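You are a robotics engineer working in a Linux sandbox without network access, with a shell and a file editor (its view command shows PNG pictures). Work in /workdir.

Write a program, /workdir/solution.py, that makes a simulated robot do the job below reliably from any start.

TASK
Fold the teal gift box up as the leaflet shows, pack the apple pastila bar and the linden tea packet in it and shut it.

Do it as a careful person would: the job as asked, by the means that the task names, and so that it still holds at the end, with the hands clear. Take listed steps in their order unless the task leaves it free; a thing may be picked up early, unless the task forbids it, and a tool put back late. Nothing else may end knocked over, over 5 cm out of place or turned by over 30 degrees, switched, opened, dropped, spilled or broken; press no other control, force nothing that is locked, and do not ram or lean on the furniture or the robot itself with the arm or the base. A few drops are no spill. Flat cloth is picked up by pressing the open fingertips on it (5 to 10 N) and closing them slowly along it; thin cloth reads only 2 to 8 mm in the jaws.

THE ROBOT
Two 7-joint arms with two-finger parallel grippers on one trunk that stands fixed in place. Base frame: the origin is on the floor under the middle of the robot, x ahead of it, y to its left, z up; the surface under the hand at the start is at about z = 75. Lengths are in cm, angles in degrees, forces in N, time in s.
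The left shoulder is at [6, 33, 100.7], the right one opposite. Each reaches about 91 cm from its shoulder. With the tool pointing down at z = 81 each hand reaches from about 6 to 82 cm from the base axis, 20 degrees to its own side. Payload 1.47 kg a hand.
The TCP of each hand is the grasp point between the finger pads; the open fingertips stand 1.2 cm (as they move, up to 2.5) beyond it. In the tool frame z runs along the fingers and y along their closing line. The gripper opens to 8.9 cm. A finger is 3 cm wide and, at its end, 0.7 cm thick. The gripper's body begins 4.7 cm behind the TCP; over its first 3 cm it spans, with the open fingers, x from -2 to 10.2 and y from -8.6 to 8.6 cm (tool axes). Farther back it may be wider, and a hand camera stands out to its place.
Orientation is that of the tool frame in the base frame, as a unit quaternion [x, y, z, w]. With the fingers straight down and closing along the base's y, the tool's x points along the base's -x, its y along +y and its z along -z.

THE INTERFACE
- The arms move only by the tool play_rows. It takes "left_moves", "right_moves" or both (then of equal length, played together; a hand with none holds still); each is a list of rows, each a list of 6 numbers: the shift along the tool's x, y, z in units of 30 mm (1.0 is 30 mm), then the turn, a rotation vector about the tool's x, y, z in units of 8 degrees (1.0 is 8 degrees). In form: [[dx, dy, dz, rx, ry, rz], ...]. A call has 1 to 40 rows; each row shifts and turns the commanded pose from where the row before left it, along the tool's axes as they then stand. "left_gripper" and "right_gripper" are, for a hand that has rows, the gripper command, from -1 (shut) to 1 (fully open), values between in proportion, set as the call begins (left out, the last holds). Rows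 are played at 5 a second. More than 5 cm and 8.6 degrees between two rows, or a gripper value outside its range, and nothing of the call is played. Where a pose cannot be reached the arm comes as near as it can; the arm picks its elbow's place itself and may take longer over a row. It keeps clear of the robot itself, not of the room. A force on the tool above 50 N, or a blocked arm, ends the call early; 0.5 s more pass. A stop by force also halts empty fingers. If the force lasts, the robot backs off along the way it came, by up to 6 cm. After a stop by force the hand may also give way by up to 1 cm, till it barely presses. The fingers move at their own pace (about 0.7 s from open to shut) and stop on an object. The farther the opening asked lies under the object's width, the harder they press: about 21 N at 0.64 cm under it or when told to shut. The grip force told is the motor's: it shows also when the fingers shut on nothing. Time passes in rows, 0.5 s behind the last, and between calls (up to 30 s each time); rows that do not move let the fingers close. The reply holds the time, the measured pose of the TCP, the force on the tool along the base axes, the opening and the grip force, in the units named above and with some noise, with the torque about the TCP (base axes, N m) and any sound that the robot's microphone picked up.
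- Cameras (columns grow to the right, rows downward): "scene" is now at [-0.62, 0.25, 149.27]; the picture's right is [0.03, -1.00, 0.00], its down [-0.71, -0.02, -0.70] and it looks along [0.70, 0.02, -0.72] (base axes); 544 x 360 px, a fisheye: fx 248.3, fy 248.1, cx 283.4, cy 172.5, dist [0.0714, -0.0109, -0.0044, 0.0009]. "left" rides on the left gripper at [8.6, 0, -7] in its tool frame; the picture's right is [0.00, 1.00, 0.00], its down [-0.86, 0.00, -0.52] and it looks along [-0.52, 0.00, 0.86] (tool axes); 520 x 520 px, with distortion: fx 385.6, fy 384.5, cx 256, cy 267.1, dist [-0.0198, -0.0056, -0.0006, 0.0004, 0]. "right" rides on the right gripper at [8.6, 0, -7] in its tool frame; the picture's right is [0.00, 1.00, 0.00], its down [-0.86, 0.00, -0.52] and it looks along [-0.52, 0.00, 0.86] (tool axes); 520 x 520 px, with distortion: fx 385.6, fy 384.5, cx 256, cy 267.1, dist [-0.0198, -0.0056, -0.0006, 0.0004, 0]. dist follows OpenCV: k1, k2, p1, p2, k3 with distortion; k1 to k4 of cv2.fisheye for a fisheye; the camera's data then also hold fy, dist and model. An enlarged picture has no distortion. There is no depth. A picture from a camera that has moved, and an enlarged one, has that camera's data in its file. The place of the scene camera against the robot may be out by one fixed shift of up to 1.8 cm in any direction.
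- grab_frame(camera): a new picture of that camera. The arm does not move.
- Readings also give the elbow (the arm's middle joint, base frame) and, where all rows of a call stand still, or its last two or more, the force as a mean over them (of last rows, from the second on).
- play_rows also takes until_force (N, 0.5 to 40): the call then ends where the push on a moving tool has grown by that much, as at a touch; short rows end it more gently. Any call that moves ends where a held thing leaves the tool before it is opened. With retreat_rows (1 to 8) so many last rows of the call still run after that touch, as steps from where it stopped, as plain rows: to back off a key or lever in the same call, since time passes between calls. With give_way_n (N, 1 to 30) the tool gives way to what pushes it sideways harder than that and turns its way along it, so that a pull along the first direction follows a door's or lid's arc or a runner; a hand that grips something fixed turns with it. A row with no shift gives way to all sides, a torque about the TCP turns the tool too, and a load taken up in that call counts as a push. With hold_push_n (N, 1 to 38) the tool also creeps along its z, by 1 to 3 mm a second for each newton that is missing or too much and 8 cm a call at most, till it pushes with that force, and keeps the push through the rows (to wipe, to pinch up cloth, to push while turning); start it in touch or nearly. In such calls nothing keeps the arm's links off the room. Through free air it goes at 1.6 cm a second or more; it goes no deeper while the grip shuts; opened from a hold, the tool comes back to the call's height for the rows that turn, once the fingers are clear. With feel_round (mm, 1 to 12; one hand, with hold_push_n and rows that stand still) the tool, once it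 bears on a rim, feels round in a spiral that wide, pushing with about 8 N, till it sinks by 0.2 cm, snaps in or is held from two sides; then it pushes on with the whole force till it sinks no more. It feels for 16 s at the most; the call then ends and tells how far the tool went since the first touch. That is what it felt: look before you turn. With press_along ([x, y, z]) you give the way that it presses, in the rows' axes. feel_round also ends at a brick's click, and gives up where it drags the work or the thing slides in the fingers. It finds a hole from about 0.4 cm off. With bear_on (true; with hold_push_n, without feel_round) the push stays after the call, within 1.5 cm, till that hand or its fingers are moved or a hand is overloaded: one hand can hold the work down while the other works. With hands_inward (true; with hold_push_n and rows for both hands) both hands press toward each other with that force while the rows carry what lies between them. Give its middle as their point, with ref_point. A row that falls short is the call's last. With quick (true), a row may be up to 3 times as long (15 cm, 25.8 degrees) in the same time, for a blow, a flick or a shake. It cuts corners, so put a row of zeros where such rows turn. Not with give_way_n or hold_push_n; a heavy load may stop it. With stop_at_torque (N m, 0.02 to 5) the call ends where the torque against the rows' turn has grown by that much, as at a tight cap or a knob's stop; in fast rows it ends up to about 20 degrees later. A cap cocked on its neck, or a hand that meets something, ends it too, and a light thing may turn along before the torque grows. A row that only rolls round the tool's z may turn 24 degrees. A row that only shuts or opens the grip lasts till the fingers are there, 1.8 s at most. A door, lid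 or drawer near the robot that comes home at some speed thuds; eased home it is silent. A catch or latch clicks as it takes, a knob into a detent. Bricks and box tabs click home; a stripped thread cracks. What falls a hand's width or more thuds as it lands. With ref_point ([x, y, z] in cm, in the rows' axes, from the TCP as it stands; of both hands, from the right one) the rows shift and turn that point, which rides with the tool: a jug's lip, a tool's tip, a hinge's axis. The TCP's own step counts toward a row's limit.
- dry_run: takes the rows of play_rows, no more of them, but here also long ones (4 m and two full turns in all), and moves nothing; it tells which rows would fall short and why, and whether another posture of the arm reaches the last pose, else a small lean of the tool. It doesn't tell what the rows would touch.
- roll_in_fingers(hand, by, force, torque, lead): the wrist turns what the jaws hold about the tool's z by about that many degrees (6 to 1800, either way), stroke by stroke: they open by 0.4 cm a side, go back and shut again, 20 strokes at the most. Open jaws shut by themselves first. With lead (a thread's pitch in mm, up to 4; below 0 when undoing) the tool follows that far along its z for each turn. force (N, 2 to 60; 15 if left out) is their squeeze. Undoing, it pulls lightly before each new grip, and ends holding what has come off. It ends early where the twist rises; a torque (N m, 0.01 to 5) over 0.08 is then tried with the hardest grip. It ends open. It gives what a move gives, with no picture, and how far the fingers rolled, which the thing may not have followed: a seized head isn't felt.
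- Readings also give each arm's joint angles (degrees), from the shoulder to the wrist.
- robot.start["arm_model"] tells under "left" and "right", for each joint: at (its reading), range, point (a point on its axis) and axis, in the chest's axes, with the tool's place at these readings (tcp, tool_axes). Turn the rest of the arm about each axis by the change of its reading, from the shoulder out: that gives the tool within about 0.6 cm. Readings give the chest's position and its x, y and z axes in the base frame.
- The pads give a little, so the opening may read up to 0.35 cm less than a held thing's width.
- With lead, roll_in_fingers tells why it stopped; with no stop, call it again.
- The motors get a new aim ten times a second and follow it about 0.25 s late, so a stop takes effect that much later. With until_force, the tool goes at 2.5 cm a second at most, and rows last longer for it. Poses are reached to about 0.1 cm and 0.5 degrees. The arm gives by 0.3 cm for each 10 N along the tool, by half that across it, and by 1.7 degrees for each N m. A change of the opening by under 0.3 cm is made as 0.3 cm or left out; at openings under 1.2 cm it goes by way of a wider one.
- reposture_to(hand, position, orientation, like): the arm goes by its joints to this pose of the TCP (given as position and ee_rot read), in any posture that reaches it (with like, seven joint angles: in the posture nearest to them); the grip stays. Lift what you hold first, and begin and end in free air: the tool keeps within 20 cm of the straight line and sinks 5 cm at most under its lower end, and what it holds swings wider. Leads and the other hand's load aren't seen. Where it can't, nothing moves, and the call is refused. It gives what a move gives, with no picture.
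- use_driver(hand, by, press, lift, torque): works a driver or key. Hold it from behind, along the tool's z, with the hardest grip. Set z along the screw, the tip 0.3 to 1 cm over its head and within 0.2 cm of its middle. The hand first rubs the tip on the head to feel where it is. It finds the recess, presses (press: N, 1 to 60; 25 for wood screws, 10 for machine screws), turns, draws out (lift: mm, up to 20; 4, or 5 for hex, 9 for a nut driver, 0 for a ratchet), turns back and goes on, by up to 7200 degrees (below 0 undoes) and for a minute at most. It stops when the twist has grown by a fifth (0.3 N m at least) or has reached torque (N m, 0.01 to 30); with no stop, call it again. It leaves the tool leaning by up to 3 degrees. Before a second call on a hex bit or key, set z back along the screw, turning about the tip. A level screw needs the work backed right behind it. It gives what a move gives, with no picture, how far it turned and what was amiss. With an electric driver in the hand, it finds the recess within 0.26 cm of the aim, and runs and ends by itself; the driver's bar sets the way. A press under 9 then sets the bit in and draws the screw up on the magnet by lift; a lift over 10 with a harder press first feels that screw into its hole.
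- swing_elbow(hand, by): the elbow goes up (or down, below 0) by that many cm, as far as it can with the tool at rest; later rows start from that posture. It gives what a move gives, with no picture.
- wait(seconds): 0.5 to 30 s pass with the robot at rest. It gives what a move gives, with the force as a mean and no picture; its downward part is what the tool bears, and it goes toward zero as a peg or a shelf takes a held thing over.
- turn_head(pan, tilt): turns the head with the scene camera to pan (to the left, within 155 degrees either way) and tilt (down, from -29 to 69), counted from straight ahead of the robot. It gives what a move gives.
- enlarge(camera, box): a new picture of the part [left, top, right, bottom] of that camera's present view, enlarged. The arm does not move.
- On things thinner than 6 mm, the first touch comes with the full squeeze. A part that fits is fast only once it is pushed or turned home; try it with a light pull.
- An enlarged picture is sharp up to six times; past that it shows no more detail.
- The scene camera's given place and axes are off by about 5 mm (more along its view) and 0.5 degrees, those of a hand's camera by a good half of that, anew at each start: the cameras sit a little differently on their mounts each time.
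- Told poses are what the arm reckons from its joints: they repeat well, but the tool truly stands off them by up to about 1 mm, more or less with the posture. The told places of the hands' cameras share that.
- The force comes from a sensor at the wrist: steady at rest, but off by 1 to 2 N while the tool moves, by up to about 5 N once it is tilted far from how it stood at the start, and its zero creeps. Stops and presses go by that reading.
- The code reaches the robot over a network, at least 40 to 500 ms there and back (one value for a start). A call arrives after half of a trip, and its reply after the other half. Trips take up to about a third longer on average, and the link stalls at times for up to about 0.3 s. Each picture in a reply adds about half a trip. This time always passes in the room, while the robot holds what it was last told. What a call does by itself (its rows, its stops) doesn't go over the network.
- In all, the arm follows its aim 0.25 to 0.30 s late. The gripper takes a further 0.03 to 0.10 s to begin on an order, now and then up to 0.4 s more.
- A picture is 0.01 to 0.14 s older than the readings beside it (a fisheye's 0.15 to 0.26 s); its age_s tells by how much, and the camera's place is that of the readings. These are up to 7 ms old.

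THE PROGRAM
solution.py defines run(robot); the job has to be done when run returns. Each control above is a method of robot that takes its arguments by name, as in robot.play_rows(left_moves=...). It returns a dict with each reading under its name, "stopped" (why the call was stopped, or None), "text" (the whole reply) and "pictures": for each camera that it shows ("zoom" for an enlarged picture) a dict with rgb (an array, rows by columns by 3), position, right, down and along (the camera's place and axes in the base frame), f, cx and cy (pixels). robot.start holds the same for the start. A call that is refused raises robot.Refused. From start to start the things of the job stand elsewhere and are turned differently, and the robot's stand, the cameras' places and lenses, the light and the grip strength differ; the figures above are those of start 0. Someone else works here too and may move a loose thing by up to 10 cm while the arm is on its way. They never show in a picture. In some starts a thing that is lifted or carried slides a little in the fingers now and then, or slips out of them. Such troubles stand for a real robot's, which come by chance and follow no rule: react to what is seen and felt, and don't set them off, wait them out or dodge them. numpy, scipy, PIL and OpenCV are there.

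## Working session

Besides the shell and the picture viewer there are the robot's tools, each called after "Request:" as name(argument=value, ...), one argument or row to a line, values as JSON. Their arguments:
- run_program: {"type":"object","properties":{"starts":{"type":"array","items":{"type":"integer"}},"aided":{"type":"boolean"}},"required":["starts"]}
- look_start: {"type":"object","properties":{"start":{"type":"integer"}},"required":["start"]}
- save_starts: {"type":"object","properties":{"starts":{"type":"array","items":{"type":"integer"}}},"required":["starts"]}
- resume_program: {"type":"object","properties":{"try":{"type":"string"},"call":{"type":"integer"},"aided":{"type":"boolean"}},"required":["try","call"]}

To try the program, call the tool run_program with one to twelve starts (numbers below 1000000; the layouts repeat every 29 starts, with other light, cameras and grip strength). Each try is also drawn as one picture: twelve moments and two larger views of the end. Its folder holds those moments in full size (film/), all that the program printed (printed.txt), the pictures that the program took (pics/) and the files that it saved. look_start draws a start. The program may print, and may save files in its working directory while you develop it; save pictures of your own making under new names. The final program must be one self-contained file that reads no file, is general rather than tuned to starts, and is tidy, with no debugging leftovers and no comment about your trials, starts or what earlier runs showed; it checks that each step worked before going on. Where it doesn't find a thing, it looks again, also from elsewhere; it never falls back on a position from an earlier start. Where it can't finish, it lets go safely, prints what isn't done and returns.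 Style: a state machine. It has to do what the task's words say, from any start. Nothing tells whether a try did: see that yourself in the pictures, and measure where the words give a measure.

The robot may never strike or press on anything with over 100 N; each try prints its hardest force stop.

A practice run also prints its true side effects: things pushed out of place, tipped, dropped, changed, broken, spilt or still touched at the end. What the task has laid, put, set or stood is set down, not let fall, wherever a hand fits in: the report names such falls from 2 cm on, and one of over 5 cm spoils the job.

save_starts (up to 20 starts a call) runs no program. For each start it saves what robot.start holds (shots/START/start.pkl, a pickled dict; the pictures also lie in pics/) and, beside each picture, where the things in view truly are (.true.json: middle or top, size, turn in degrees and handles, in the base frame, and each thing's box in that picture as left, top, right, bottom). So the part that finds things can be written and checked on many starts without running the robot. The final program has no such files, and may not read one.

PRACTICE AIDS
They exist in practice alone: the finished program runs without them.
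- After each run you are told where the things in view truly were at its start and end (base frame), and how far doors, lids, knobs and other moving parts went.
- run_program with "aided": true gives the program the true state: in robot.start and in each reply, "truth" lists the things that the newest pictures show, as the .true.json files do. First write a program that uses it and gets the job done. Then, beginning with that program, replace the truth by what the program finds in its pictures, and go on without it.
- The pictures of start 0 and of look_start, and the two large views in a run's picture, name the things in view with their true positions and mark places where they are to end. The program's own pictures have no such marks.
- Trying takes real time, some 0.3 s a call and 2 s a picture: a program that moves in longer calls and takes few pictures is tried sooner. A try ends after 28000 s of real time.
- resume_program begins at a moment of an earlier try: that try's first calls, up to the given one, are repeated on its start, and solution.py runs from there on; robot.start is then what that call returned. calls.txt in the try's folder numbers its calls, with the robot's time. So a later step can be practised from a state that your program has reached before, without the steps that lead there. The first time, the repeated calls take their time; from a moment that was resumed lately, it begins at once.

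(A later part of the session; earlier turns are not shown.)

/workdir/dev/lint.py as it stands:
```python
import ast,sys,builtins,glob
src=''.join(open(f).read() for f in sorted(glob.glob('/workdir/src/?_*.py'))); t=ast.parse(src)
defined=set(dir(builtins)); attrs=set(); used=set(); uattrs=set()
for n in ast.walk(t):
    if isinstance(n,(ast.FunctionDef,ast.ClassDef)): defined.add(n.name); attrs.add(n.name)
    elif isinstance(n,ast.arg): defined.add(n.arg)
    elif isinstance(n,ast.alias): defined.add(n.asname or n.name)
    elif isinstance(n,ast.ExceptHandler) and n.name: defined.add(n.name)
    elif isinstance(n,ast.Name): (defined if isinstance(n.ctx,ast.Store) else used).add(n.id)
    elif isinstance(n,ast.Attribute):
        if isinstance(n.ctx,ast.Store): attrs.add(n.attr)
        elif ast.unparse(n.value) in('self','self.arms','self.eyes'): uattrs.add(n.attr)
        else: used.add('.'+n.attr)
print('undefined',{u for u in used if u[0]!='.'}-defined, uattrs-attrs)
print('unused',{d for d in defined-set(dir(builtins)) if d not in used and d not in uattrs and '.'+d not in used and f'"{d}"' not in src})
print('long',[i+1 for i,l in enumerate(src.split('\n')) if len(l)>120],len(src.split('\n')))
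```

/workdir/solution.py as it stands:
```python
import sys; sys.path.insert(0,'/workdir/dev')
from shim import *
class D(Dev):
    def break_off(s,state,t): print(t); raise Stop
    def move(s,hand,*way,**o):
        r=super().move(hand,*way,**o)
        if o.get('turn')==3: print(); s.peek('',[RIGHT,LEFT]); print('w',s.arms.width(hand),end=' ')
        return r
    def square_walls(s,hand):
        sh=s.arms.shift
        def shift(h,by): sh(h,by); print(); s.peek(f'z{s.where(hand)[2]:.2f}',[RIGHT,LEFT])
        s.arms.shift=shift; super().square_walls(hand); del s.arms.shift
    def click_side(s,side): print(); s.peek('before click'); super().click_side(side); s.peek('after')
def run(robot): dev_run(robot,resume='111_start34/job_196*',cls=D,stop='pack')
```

```bash
cd /workdir && cat src/?_*.py > solution.py && wc -l solution.py && python3 dev/lint.py solution.py && python3 -c "import solution"
```

```text
1738 solution.py
undefined set() set()
unused {'_'}
long [] 1739
```

```bash
cd /workdir && cat src/h_job.py
```

```text
# ---------------------------------------------------------------- the job

State = namedtuple("State", "doing tries resume unsure shapes", defaults=[()])
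ANY_ANGLE = range(0, 101, 5)
FRONT_LOOSE = {"front": ANY_ANGLE}
BACK_LOOSE = {"front": range(60, 101, 5), "back": ANY_ANGLE, "lid": range(-45, 6, 5)}
WALLS_LOOSE = {"front": range(70, 96, 5), "back": range(60, 96, 3)}
LID_OPENING = {"lid": range(-45, 61, 5)}  # kept apart, since an upright lid has the outline of a shut one
LID_CLOSING = {"lid": range(5, 96, 5)}
SIDE_SHAPES = [{("outer", s): outer, ("top", s): top, ("inner", s): inner} for s in HAND for outer, top, inner in
               ((0, 0, 0), (48, 4, 4), (48, 28, 8), (52, 40, 18), (52, 57, 36), (52, 57, 60), (90, 80, 100))]

# For each state: what it does, how often it is tried, the state to go on from after trouble in it,
# the folds that such trouble leaves at unknown angles, and shapes that it may leave several folds in.
STATES = {
    "survey": State("finding the box", 4, "survey", {}),
    "make_room": State("making room round the box", 8, "make_room", {}),
    "raise_front": State("raising the front wall", 5, "raise_front", FRONT_LOOSE),
    "crease_front": State("creasing the front wall", 4, "raise_front", FRONT_LOOSE),
    "raise_back": State("raising the back wall", 4, "raise_back", BACK_LOOSE),
    "crease_back": State("creasing the back wall", 4, "raise_back", BACK_LOOSE),
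    "fold_ears": State("folding the ears in", 5, "fold_ears", WALLS_LOOSE),
    "lock_sides": State("rolling the side walls over into their slots", 6, "lock_sides", WALLS_LOOSE, SIDE_SHAPES),
    "pack": State("packing the tea and the bar", 10, "pack", {}),
    "crease_wings": State("creasing the lid's wings", 5, "open_lid", LID_OPENING),
    "shut_lid": State("shutting the lid", 4, "open_lid", LID_CLOSING),
    "open_lid": State("shutting the lid", 5, "open_lid", LID_OPENING),
    "press_lid": State("pressing the lid home", 4, "open_lid", LID_CLOSING),
}


class Job(Workbench):
    """The state machine. Each state does one step, checks it, and gives the state that follows."""

    def __init__(self, robot):
        super().__init__(robot)
        self.tea = Packet("linden tea packet", "yellow", (8.5, 5.2, 1.8))
        self.bar = Packet("apple pastila bar", "red", (11.0, 4.0, 1.8))
        self.table_edge = None
        self.side = 1  # the lid first swings to the robot's left (1) or right (-1)
        self.walls_up, self.eared, self.locked, self.packed = False, [], [], []
        self.broken_off, self.failures = None, Counter()

    def run(self, state="survey"):
        while state:
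            try:
                state = self.enter(state)
            except self.troubles as trouble:
                state = self.break_off(state, trouble)

    def enter(self, state):
        return getattr(self, state)()

    def break_off(self, state, trouble):
        """Lets go after trouble, and gives up a step that has been tried too often."""
        if state != "recover":
            self.broken_off = state
        step = STATES[self.broken_off]
        print(f"Trouble in {step.doing}: {trouble}.")
        self.let_go()
        self.failures[self.broken_off] += 1
        if self.failures[self.broken_off] < step.tries:
            return "survey" if self.broken_off == "survey" else "recover"
        undone = list(dict.fromkeys(other.doing for other in STATES.values()))
        print("Not done: " + ", ".join(undone[undone.index(step.doing):]) + ".")
        return None

    def recover(self):
        """Looks at the box afresh, and sees that no packet has come into the way."""
        step = STATES[self.broken_off]
        self.box["floor"] = 0
        state, share, _ = self.eyes.estimate(self.box, step.unsure, shapes=step.shapes)
        if share > SURELY_SEEN:
            self.eyes.box = state
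        else:
            self.eyes.find_box(step.unsure, step.shapes)
        if len(self.locked) < 2:
            self.clear_packets()
        return step.resume

    @property
    def carrier(self):
        """The hand that takes the box by its front wall."""
        return HAND[-self.side]

    @property
    def helper(self):
        return HAND[self.side]

    def way_aside(self):
        """Back from the leaflet, then round till the lid points to the helper's side."""
        x = max(44, self.table_edge + 9.5)
        return (x, self.box["y"], self.box["yaw"]), (x, -8 * self.side, 90 - 90 * self.side)

    def last_stop(self):
        """Between the arms, with the lid toward the robot."""
        return max(50, self.table_edge + 8), 0, 90

    def stands_at(self, stop):
        return apart(self.box, dict(zip(("x", "y", "yaw"), stop))) < 4

    # -------- getting ready

    def survey(self):
        self.arms.travel({hand: parked(hand, self.box) for hand in SIDE}, FULL_WIDTH)
        self.eyes.find_box({})
        self.eyes.calibrate(LEFT if self.box["y"] > 0 else RIGHT)
        self.table_edge = self.eyes.find_table_edge()
        return "make_room"

    def make_room(self):
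        self.clear_packets()
        return "raise_front"

    def clear_packets(self):
        """Moves each packet that the box or a hand would sweep over to a free place."""
        if not self.walls_up:
            self.side = 1 if cos_sin(self.box["yaw"])[0] > 0 else -1
        for packet in (self.tea, self.bar):
            self.eyes.seek_packet(packet)
            plan, top = self.eyes.map_table()
            room = self.clearance(plan, packet)
            if room[tuple(plan.cells(packet.place)[::-1])] < 1:
                self.move_packet(packet, self.free_place(plan, top, room > 3, packet))

    def clearance(self, plan, packet):
        """For each cell of a plan, the gap between a packet there and all that has yet to be swept over."""
        unswept = np.ones(plan.points.shape[:2], np.uint8)
        first = [self.box, *([] if self.walls_up else glide(self.box, *self.way_aside()))]
        second = glide(first[-1], self.last_stop())
        for state in first:
            for outline in outlines(state):
                cv2.fillConvexPoly(unswept, plan.cells(outline), 0)
        for state in second:
            cv2.circle(unswept, plan.cells(box_frame(state)[0]).tolist(), 23, 0, -1)
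        for state, lane in ((first[-1], 41 * EY), (second[-1], 35 * EX), (second[-1], -35 * EX)):
            origin, axes = box_frame(state)
            cv2.line(unswept, plan.cells(origin).tolist(), plan.cells(origin + axes @ lane).tolist(), 0, 7)
        return cv2.distanceTransform(unswept, cv2.DIST_L2, 5) - packet.radius

    def free_place(self, plan, top, aside, packet):
        """The nearest place for a packet that is aside, on bare table and within easy reach."""
        cv2.circle(top, plan.cells(packet.place).tolist(), int(packet.radius) + 3, 1, -1)
        bare = cv2.distanceTransform(top, cv2.DIST_L2, 5) > packet.radius + 2
        shoulder = self.arms.chains[LEFT if packet.place[1] > 0 else RIGHT].points[0]
        free = aside & bare & (np.abs(np.linalg.norm((plan.points - shoulder)[..., :2], axis=2) - 50) < 15)
        if not free.any():
            raise Failed(f"there is no free place for the {packet.name}")
        return min(plan.points[free], key=lambda point: np.linalg.norm(point - packet.place))

    def move_packet(self, packet, goal):
        hand = self.pick(packet)
        self.arms.play({hand: [shifted(self.arms.aim[hand], goal - packet.place)]}, step=2.5, still=1, carrying=True)
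        self.check_packet(hand)
        self.lower(hand, 0)
        self.leave_packet(hand)
        packet.place = goal
        self.park(hand)

    # -------- the front and back walls

    def raise_front(self):
        """One hand holds the floor down; the other lifts the front wall by its edge and grips it."""
        side, hand = self.side, self.carrier
        x, camera = -2.5 * side, side * EX
        self.look()
        if cos_sin(self.box["yaw"])[1] > -0.3:
            spot, facing, leans = (x, 0.5, 1.3), camera, [(0, 45), (-30 * side, 45)]
        else:
            spot, facing, leans = (-6 * side, 1.5, 1.3), EY, [(-30 * side, 14), (-40 * side, 0), (-50 * side, 0)]
        lean = self.reachable(self.helper, leans, lambda lean: posed(spot, leaning(lean, facing)))
        hold = posed(spot, leaning(lean, facing))
        self.travel(self.helper, shifted(hold, 6 * UP), 0)
        self.look()
        self.hold_down(self.helper, hold, 35)
        self.look()

        lean = self.reachable(hand, (0, 15, 30, 40), lambda lean: by_front_edge(x, lean, camera))
        by_edge = partial(by_front_edge, x, lean, camera)
        for _ in range(3):
            if self.box["front"] < 16:
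                self.lift_edge(hand, by_edge)
                self.look({"front": range(0, 46, 3)})
        angle = self.box["front"]
        if angle < 16:
            raise Failed("the front wall's edge does not come up")

        self.travel(hand, by_edge(angle, -2, gap=1), 3.5)
        self.move(hand, by_edge(angle, 1.3, gap=0.8), step=1.5)
        self.move(hand, *[by_edge(a, np.interp(a, (20, 60), (1.3, 0.9))) for a in np.linspace(angle, 88, 10)], step=0.5)
        grip = on_front_wall(x, 90, -side * lean, camera)
        self.move(hand, shifted(grip, 1.4 * EY), step=0.5, still=1)
        self.move(hand, grip, width=0, step=0.3, still=4)
        self.check_grip(hand, THINNEST, 0.8, "front wall")
        self.withdraw(self.helper, 10)
        self.park(self.helper)
        self.arms.shift(hand, 0.04 * self.force(hand)[2] * UP)
        self.look({"front": 90})
        return "crease_front"

    def lift_edge(self, hand, by_edge):
        """Presses a pad against the front wall's edge, drags that up by friction, and lets it go."""
        push, width = 20, 6
        self.travel(hand, by_edge(drop=-4, gap=0.8, width=width), width)
        self.move(hand, by_edge(drop=-0.2, gap=0.8, width=width), step=2, still=2)
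        self.feel(hand, -UP, 4, 0.2, "the table")
        stages = np.linspace(self.box["front"], 46, 4)
        for start, end in zip(stages, stages[1:]):
            self.feel(hand, EY, push, 0.4, "the edge of the front wall")
            arc = [FRONT_HEIGHT * (ray(-EY, a) - ray(-EY, start)) for a in np.linspace(start, end, 11)[1:]]
            self.move(hand, *[shifted(self.aim(hand), step) for step in arc], still=2)
            if -self.force(hand)[1] < 3:
                break
            push *= 0.8
        self.move(hand, shifted(self.aim(hand), -1.5 * EY), by_edge(drop=-4.6, gap=1, width=width), step=1, still=1)

    def crease_front(self):
        """Draws the blank aside and folds its front wall far over, so that it springs back to nearly upright."""
        hand = self.carrier
        self.carry_box(hand, *self.way_aside())
        self.look({"front": 90})
        self.roll(hand, FRONT_HINGE, EX, -64)
        self.arms.wait(10)
        self.roll(hand, FRONT_HINGE, EX, 72)
        self.release(hand, 4, 6)
        self.look({"front": 80, ("front ear", 1): -8, ("front ear", -1): -8})
        if self.box["front"] < 68:
            raise Failed("the front wall does not stay up")
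        return "raise_back"

    def raise_back(self):
        """Tips the blank to get a finger under its far end, and swings that up."""
        hand, holder, camera = self.helper, self.carrier, self.side * EX
        rest, lying = self.box["front"], self.box["back"] < 30

        def scoop(y, z):
            return by_pad((0, y, z), EY, 52, camera, 6)

        def swing(radius, angle):
            return scoop(*(BACK_HINGE + radius * ray(EY, angle))[1:])

        self.take_front_wall(holder, 0, 0, camera, 90)
        if not self.stands_at(self.way_aside()[-1]):
            self.carry_box(holder, *self.way_aside())
            self.look()
        self.travel(hand, scoop(34, 5), 6)
        angle = self.tip_blank(holder, rest - 38) if self.box["back"] < 10 else 90
        if lying:
            self.move(hand, scoop(32, 1), scoop(25, 1), step=1.5)
        self.roll(holder, FRONT_HINGE, EX, angle - rest, still=2)
        self.box.update(floor=0, front=rest)
        self.release(holder, 4, 5)
        hold = posed((0, -1.7, 1.4), leaning((0, -16), -EY))
        self.travel(holder, backed(shifted(hold, EY), 9), 2.5)
        self.reach(holder, "front wall", shifted(hold, EY))
        self.hold_down(holder, hold, 22)
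        if lying:
            self.move(hand, *sweep(swing, (19.3, 0), (19.3, 96), (19.3, 45)), swing(28, 40), step=2)
            self.box["back"] = 40
        self.eyes.doubts = {"back": 2, "lid": 2}
        self.look({"back": range(0, 91, 4), "front": rest, "lid": self.box["lid"]})
        if self.box["back"] < 25:
            raise Failed("the back wall did not come up")
        return "crease_back"

    def tip_blank(self, hand, angle):
        """Turns the front wall outward till its crease has lifted the blank's far end; tells the wall's angle."""
        turned_to = 90
        for _ in range(5):
            self.roll(hand, FRONT_HINGE, EX, turned_to - angle, still=2)
            self.box["floor"] = 6
            self.look({"floor": range(15), "front": angle + 8}, 4)
            if 3.5 < self.box["floor"] < 7.5:
                return angle
            turned_to, angle = angle, angle + self.box["floor"] - 5.5
        raise Failed("the blank does not tip")

    def crease_back(self):
        """Pushes the back wall far over with shut fingers, while the other hand holds the floor."""
        hand, holder, rest = self.helper, self.carrier, self.box["back"] + self.box["lid"] * 0.7
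        push = partial(behind_back_wall, camera=self.side * EX)
        self.arms.grip([hand], 0)
        self.move(hand, push(28, rest - 6, 65), push(20, rest - 6, 65), step=2)
        self.move(hand, *sweep(push, (20, rest - 6, 65), (20, 82, 60), (4.8, 84, 50), (4.8, 128, 47)), step=1.5)
        self.move(hand, *sweep(push, (4.8, 128, 47), (4.8, 155, 45)), step=0.15)
        self.arms.wait(10)
        self.move(hand, *sweep(push, (4.8, 155, 45), (4.8, 70, 48)), step=1.5)
        self.move(hand, push(15, 15, 55), push(22, 22, 45))
        self.park(hand)
        self.withdraw(holder, 12)
        self.box.update(back=78, lid=-25)
        self.look({"back": range(40, 91, 4), "lid": range(-45, 1, 5), "front": self.box["front"],
                   ("back ear", 1): -8, ("back ear", -1): -8})
        if self.box["back"] < 65:
            raise Failed("the back wall does not stay up")
        self.walls_up = True
        return "fold_ears"

    def centre_box(self):
        """Brings the box to its last stop, unless it stands there."""
        if self.stands_at(self.last_stop()):
            return
        hand, front = self.carrier, self.box["front"]
        self.take_front_wall(hand, 0, 0, self.side * EX, height=5.4 if self.packed else 3.9)
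        self.carry_box(hand, self.last_stop())
        self.release(hand, 4, 8)
        self.park(hand)
        loose = {} if self.locked else {"front": front, "back": self.box["back"]}
< truncated lines 311-316 >
...y that end of its front wall."""
        self.take_front_wall(HAND[side], 4.5 * side, 18 * side, side * EX, angle)

    def fold_ears(self):
        """One hand holds the box; the other pushes the two ears of its own side in."""
        side = -self.side if self.eared else self.side
        hand, holder = HAND[side], HAND[-side]
        ears = {-1: ("front ear", side), 1: ("back ear", side)}
        self.centre_box()
        rest = self.box["front"]
        self.hold_by_front(-side, 88)
        self.arms.shift(holder, -0.6 * UP)
        for end in ears:
            push = [by_ear(side, end, *spot) for spot in
                    ((3.2, -1, 48), (2.2, 1, 48), (0.4, 3, 44), (-1.8, 3.6, 30), (-3, 3.1, 27))]
            self.travel(hand, by_ear(side, end, 9, -3, 48, 8), 0)
            self.move(hand, by_ear(side, end, 8, -3, 48), by_ear(side, end, 3.5, -3, 48), step=2)
            self.move(hand, *push, step=1)
            self.arms.wait(3)
            self.move(hand, by_ear(side, end, -1.8, 3.6, 27), by_ear(side, end, 0.5, 3.2, 40),
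                      by_ear(side, end, 4, 3, 48), by_ear(side, end, 7, 3, 48, 6), step=1.5)
        self.arms.shift(hand, 5 * UP)
        self.release(holder, 3, 8)
        view = self.look({"front": rest, "back": self.box["back"], **dict.fromkeys(ears.values(), 89)})
        if self.sticks_out(view, ears[-1]):
            raise Failed("an ear still sticks out")
        self.eared.append(side)
        return "fold_ears" if len(self.eared) < 2 else "lock_sides"

    def lock_sides(self):
        """One hand holds the box; the other folds the double wall of its own side and locks it."""
        side = self.side if self.locked else -self.side
        self.centre_box()
        self.travel(HAND[side], posed((20 * side, 0, 12), leaning((20 * side, 0), -EY)))
        if self.locked:
            self.hold_by_front(-side)
        else:
            self.clamp_ears(-side)
        self.bend_side(side)
        self.roll_side_in(side)
        self.click_side(side)
        self.locked.append(side)
        self.arms.clicks, self.eyes.doubts = 0, {}
        self.box.update({("outer", side): 89, ("top", side): 93, ("inner", side): 87})
        if len(self.locked) == 2:
            self.park(LEFT, RIGHT)
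        self.box.update(front=89, back=89)
        self.look({"lid": self.box["lid"]}, 2)
        return "lock_sides" if len(self.locked) < 2 else "pack"

    def clamp_ears(self, side):
        """The hand of one side holds the box by both ears of that side.

        It first draws the back wall up once, which then sags less and lets the side wall's top pass its ear.
        """
        hand, pose = HAND[side], posed((8.5 * side, 0.3, 2.9), leaning((0, 0), -EY))
        self.take_card(hand, pose, 3, "ears")
        self.square_walls(hand)
        self.release(hand, 3, 8)
        self.box.update(front=88, back=79)
        self.take_card(hand, pose, 3, "ears")
        self.look({"front": 88, "back": 79}, 4)

    def bend_side(self, side):
        """Tips the box to get a finger under a side wall, swings that up and bends its top over."""
        hand, holder, out = HAND[side], HAND[-side], side * EX

        def scoop(point):
            return by_pad(point, out, 52, -EY, SCOOP_WIDTH)

        self.roll(holder, -SIDE_X * out, -side * EY, 8, still=2)
        self.travel(hand, scoop(25 * out + 4 * UP), SCOOP_WIDTH)
        self.move(hand, scoop(25 * out + UP), scoop(19.3 * out + UP), step=1.5)
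        self.roll(holder, -SIDE_X * out, -side * EY, -8)
        self.move(hand, *[scoop(SIDE_X * out + HALF_CARD * UP + 10.5 * ray(out, a)) for a in np.linspace(5, 90, 14)],
                  step=1.5)
        self.move(hand, *[scoop(8.5 * out + 6.95 * UP + 4.2 * ray(out, a)) for a in np.linspace(90, 165, 11)], step=1)
        self.move(hand, *[scoop(x * out + z * UP) for x, z in ((7, 10), (12, 10.5), (21, 10))], step=2)

    def roll_side_in(self, side):
        """Rolls a side wall over its ears with the jaws astride it, squeezes it and drags its tabs down.

        The hand leans outward while it sinks, or friction on the card would fold the inner finger at its knuckle.
        """
        hand, out = HAND[side], side * EX

        def astride(x, z, lean, width=3.5):
            axes = leaning(lean * out, -EY)
            return posed(x * out + z * UP, axes, pad_tip(axes, out, width))

        self.move(hand, astride(21, 5, 52), width=3.5, still=2)
        self.move(hand, astride(17, 4.6, 52), astride(12, 5.3, 52), step=1.5)
        self.move(hand, astride(10, 5.6, 52), astride(9.2, 5.6, 45), astride(9.1, 5.5, 30), astride(9.1, 4.2, 30),
                  step=0.4, turn=3, still=2)
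        if not self.locked:
            self.square_walls(HAND[-side])
        self.move(hand, astride(9.1, 2.9, 28), astride(9.1, 2.2, 12), astride(9.05, 1, 0), step=0.4, turn=3, still=2)
        self.check_grip(hand, 3, 3.75, "side wall")
        self.release(HAND[-side], 3, 8)
        for width in (2.4, 1.5, 0):
            self.move(hand, astride(9.05, 1, 0, max(width, 1)), width=width, step=0.3, still=4)
        self.check_grip(hand, 0.7, 1.3, "folded side wall")
        self.arms.press(hand, 30)
        self.arms.shift(hand, 0.03 * (self.force(hand)[2] - 10) * UP)
        self.release(hand, 3, 7)

    def square_walls(self, hand):
        """Drags the clamped ears down, which draws the front and back walls upright."""
        for _ in range(10):
            self.arms.shift(hand, -min(0.7, 0.03 * (45 - self.force(hand)[2])) * UP)
            if self.where(hand)[2] < 1.3 or self.force(hand)[2] > 36:
                break
        self.arms.shift(hand, 0.05 * (self.force(hand)[2] - 8) * UP)

    def click_side(self, side):
        """Presses on top of a side wall, till both its tabs have clicked into their slots."""
        hand = HAND[side]
        for y in (0, 2.8, -2.8):
            pose = posed((8.3 * side, y, 7), leaning((0, 0), -EY))
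            self.move(hand, shifted(pose, UP), width=0, still=3)
            self.move(hand, pose)
            self.arms.press(hand, 36, 12)
            self.withdraw(hand, 4)
            if self.arms.clicks >= 2:
                return
        raise Failed("the side wall's tabs did not click in")

    # -------- packing

    def pack(self):
        """Lays the tea across the floor, or the bar along the box on top of it.

        A packet that has fallen into the box is laid afresh; if that fails, it may stay where it lies well.
        """
        packet = self.bar if self.packed else self.tea
        level = 2 * HALF_CARD + sum(other.size[2] for other in self.packed)
        self.look()
        self.centre_box()
        self.eyes.seek_packet(packet)
        if not (packet.fell_in and self.lies_in_box(packet)):
            if np.all(np.abs(self.in_box(packet.place)[:2]) < (SIDE_X, WALL_Y)):
                packet.place, packet.fell_in = packet.place + level * UP, True
            self.lay_in_box(self.pick(packet), packet, level)
        self.packed.append(packet)
        return "pack" if len(self.packed) < 2 else "crease_wings"

    def lies_in_box(self, packet):
        """Whether a packet lies in the box and leaves room for the lid's flaps."""
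        x, y, _ = self.in_box(packet.corners(*packet.place, packet.yaw)).T
        return np.abs(x).max() < 6.25 and -4.9 < y.min() and y.max() < 5.9

    def lay_in_box(self, hand, packet, level):
        side = SIDE[hand]
        axes = leaning((0, 0), -EY if packet is self.tea else side * EX)
        middle = np.array([0, 0.2, 0])

        def holding(point):
            return posed(point, axes, fingertip(packet.size[1]))

        if abs(self.where(hand)[0]) > 16:
            self.travel(hand, holding((20 * side, 0, 2.5)), carrying=True)
            self.look()
        self.move(hand, shifted(self.aim(hand), (OVER_WALLS - self.where(hand)[2]) * UP), carrying=True)
        self.travel(hand, holding(middle + OVER_WALLS * UP), still=2, carrying=True)
        self.check_packet(hand)
        self.move(hand, holding(middle + OVER_WALLS * UP - self.slide_in_fingers(hand) * axes[:, 0]), carrying=True)
        if packet is self.bar:
            error = self.eyes.off_middle(packet, self.look(), OVER_WALLS - 0.55) or 0
            self.move(hand, shifted(self.aim(hand), -error * EX), carrying=True)
        if not self.lower(hand, level):
            raise Failed(f"the {packet.name} did not go down into the box")
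        still_held = self.holds_packet(hand)
        self.leave_packet(hand)
        packet.place = self.in_base((middle + level * UP, axes))[0]
        seen = self.eyes.find_packet(packet, self.eyes.from_hand(hand), packet.place, 14)
        self.park(hand)
        error = self.eyes.off_middle(packet, self.look(), level)
        if error is not None:
            packet.place += (error - self.in_box(packet.place)[0]) * box_frame(self.box)[1][:, 0]
        if not (self.lies_in_box(packet) if seen else still_held):
            raise Failed(f"the {packet.name} does not lie well in the box")

    def slide_in_fingers(self, hand):
        """How far the middle of a packet lies from the fingers that hold it, toward the hand's camera."""
        packet, (position, axes) = self.held[hand], self.arms.pose(hand)
        centre = position + axes @ fingertip(packet.size[1]) - 0.55 * UP
        found = match_packet(self.eyes.from_hand(hand), self.box, packet, centre, 10)
        return 0 if found is None else (found[:2] - centre[:2]) @ axes[:2, 0]

    # -------- the lid

    @property
    def lid(self):
        """The lid's angle, counted from level and wide open."""
        return self.box["back"] + self.box["lid"]

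    def lid_grip(self, lid):
        return on_lid_corner(lid) if self.box["tuck"] < 20 else on_tuck_end(lid, self.box["tuck"])

    def crease_wings(self):
        """The hands take turns to hold the lid and to crease a wing; the left one then holds the lid up."""
        self.look({"lid": self.box["lid"]})
        self.centre_box()
        self.take_card(LEFT, self.lid_grip(self.lid), 4, "lid")
        lid = self.lid
        self.crease_wing(-1, lid)
        self.release(LEFT, 4, 8)
        self.crease_wing(1, lid)
        self.unpinch(-1, lid)
        self.move(LEFT, *sweep(partial(wing_pinch, 1), (lid, 4.8, 0.45, 0.6), (112, 4.8, 0.45, 0.6)), still=2)
        self.look({"lid": 109 - self.box["back"]}, 2)
        return "shut_lid"

    def crease_wing(self, side, lid):
        """Grips a wing and bends it up, then pushes it over and pinches it flat on the lid."""
        hand, fold = HAND[side], self.box["wing", side]
        grip, pinch = partial(wing_grip, side, lid), partial(wing_pinch, side, lid)
        if fold < 50:
            self.take_card(hand, grip(fold), 5, "lid's wing")
            self.box["wing", side] = 30
            self.move(hand, *sweep(grip, fold, 100), still=2)
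            self.box["wing", side] = 58
            self.move(hand, *sweep(grip, 100, 58), still=1)
            self.release(hand, 3, 7)
        self.travel(hand, shifted(pinch(17), 6 * ray(EY, lid)), PINCH_WIDTH)
        self.move(hand, pinch(14, 2.5), step=2)
        self.move(hand, pinch(10, 2.5), pinch(7.5), pinch(4.8), step=0.7, still=1)
        self.move(hand, pinch(4.8, 0.45, 0.6), width=0, step=0.7, still=3)
        self.check_grip(hand, 0.65, 1.2, "folded wing")
        self.box["wing", side] = 103

    def unpinch(self, side, lid):
        self.move(HAND[side], wing_pinch(side, lid, 5.2), width=PINCH_WIDTH, step=0.7, still=2)
        self.move(HAND[side], wing_pinch(side, lid, 20), step=1.5)

    def shut_lid(self):
        """Creases the tuck flap, and keeps it folded while the lid comes down."""
        lid = self.lid
        above = shifted(behind_tuck(lid, -35, 4), 5 * UP)
        self.move(RIGHT, wing_pinch(-1, lid, 20, width=0), width=0)
        self.travel(RIGHT, shifted(above, -14 * EX))
        self.move(RIGHT, above, behind_tuck(lid, -35, 4))
        self.box["tuck"] = 65
        self.move(RIGHT, *[behind_tuck(lid, a, 3.8) for a in np.linspace(-20, 120, 17)], step=1, still=2)
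        self.move(RIGHT, *[behind_tuck(lid, a, 4.2) for a in np.linspace(120, 30, 9)], step=1.5)
        self.move(RIGHT, backed(astride_tuck(lid, 122), 5), step=1.5)
        self.arms.grip([RIGHT], SADDLE_WIDTH)
        self.move(RIGHT, astride_tuck(lid, 110), step=0.6, still=2)

        self.unpinch(1, lid)
        self.travel(LEFT, shifted(backstop(3), 16 * EX + 3 * UP), 0)
        self.move(LEFT, backstop(3))
        self.move(LEFT, backstop(0), step=1)
        self.move(RIGHT, astride_tuck(lid, 122), step=0.6, still=2)
        self.move(RIGHT, *[astride_tuck(a, 122) for a in np.linspace(lid, 157, 13)], step=0.6, turn=4, still=1)
        self.move(RIGHT, *[astride_tuck(157 + 6 * t, 122, 35 * t) for t in np.linspace(0, 1, 6)], step=0.6, turn=6)
        self.move(RIGHT, *[astride_tuck(163 + 17 * t, 122, 35 + 30 * t) for t in np.linspace(0, 1, 6)],
                  step=0.5, turn=6, still=3)
        self.arms.shift(RIGHT, 4 * UP)
        self.move(LEFT, backstop(3), shifted(backstop(3), 16 * EX + 6 * UP))
        self.park(LEFT, RIGHT)
        self.box["lid"] = 85
        self.look(LID_CLOSING)
        if self.lid < 160:
            raise Failed("the lid's flaps did not go into the box")
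        return "press_lid"

    def open_lid(self):
        """Bends a lid that is left half shut far back, so that it springs open for another try."""
        if not 90 < self.lid < 160:
            return "crease_wings" if self.lid <= 90 else "press_lid"
        self.take_card(LEFT, self.lid_grip(self.lid), 4, "lid")
        hold = posed((-8.4, -3.5, 7.2), leaning((-35, 0), -EY))
        self.travel(RIGHT, backed(hold, 9), 0)
        self.hold_down(RIGHT, hold, 18)
        self.move(LEFT, *sweep(self.lid_grip, self.lid, 30, 65), step=1.5, still=2)
        self.release(LEFT, 4, 8)
        self.withdraw(RIGHT, 10)
        self.park(LEFT, RIGHT)
        self.box["lid"] = 65 - self.box["back"]
        self.look({**LID_OPENING, "tuck": self.box["tuck"]})
        if self.lid > 90:
            raise Failed("the lid does not stay open")
        return "crease_wings"

    def press_lid(self):
        """Presses the lid home, feels that it lies level with the walls, and sees that it stays so."""
        self.travel(RIGHT, posed((0, -3.5, 12), leaning((-10, 0), -EX)), 0)
        self.move(RIGHT, shifted(self.aim(RIGHT), -3 * UP), step=1, still=1)
        self.arms.press(RIGHT, 15, 15)
        proud = self.where(RIGHT)[2] - LID_HINGE[2]
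        self.withdraw(RIGHT, 8)
        self.park(RIGHT)
        self.box["lid"] = 90
        view = self.look(LID_CLOSING)
        if abs(proud) > 0.8 or self.lid < 172:
            raise Failed("the lid does not stay shut")
        if any(self.sticks_out(view, ("wing", side)) for side in HAND):
            raise Failed("a wing of the lid is outside the box")
        print("The box is folded, packed and shut.")
        return None


def run(robot):
    Job(robot).run()
```

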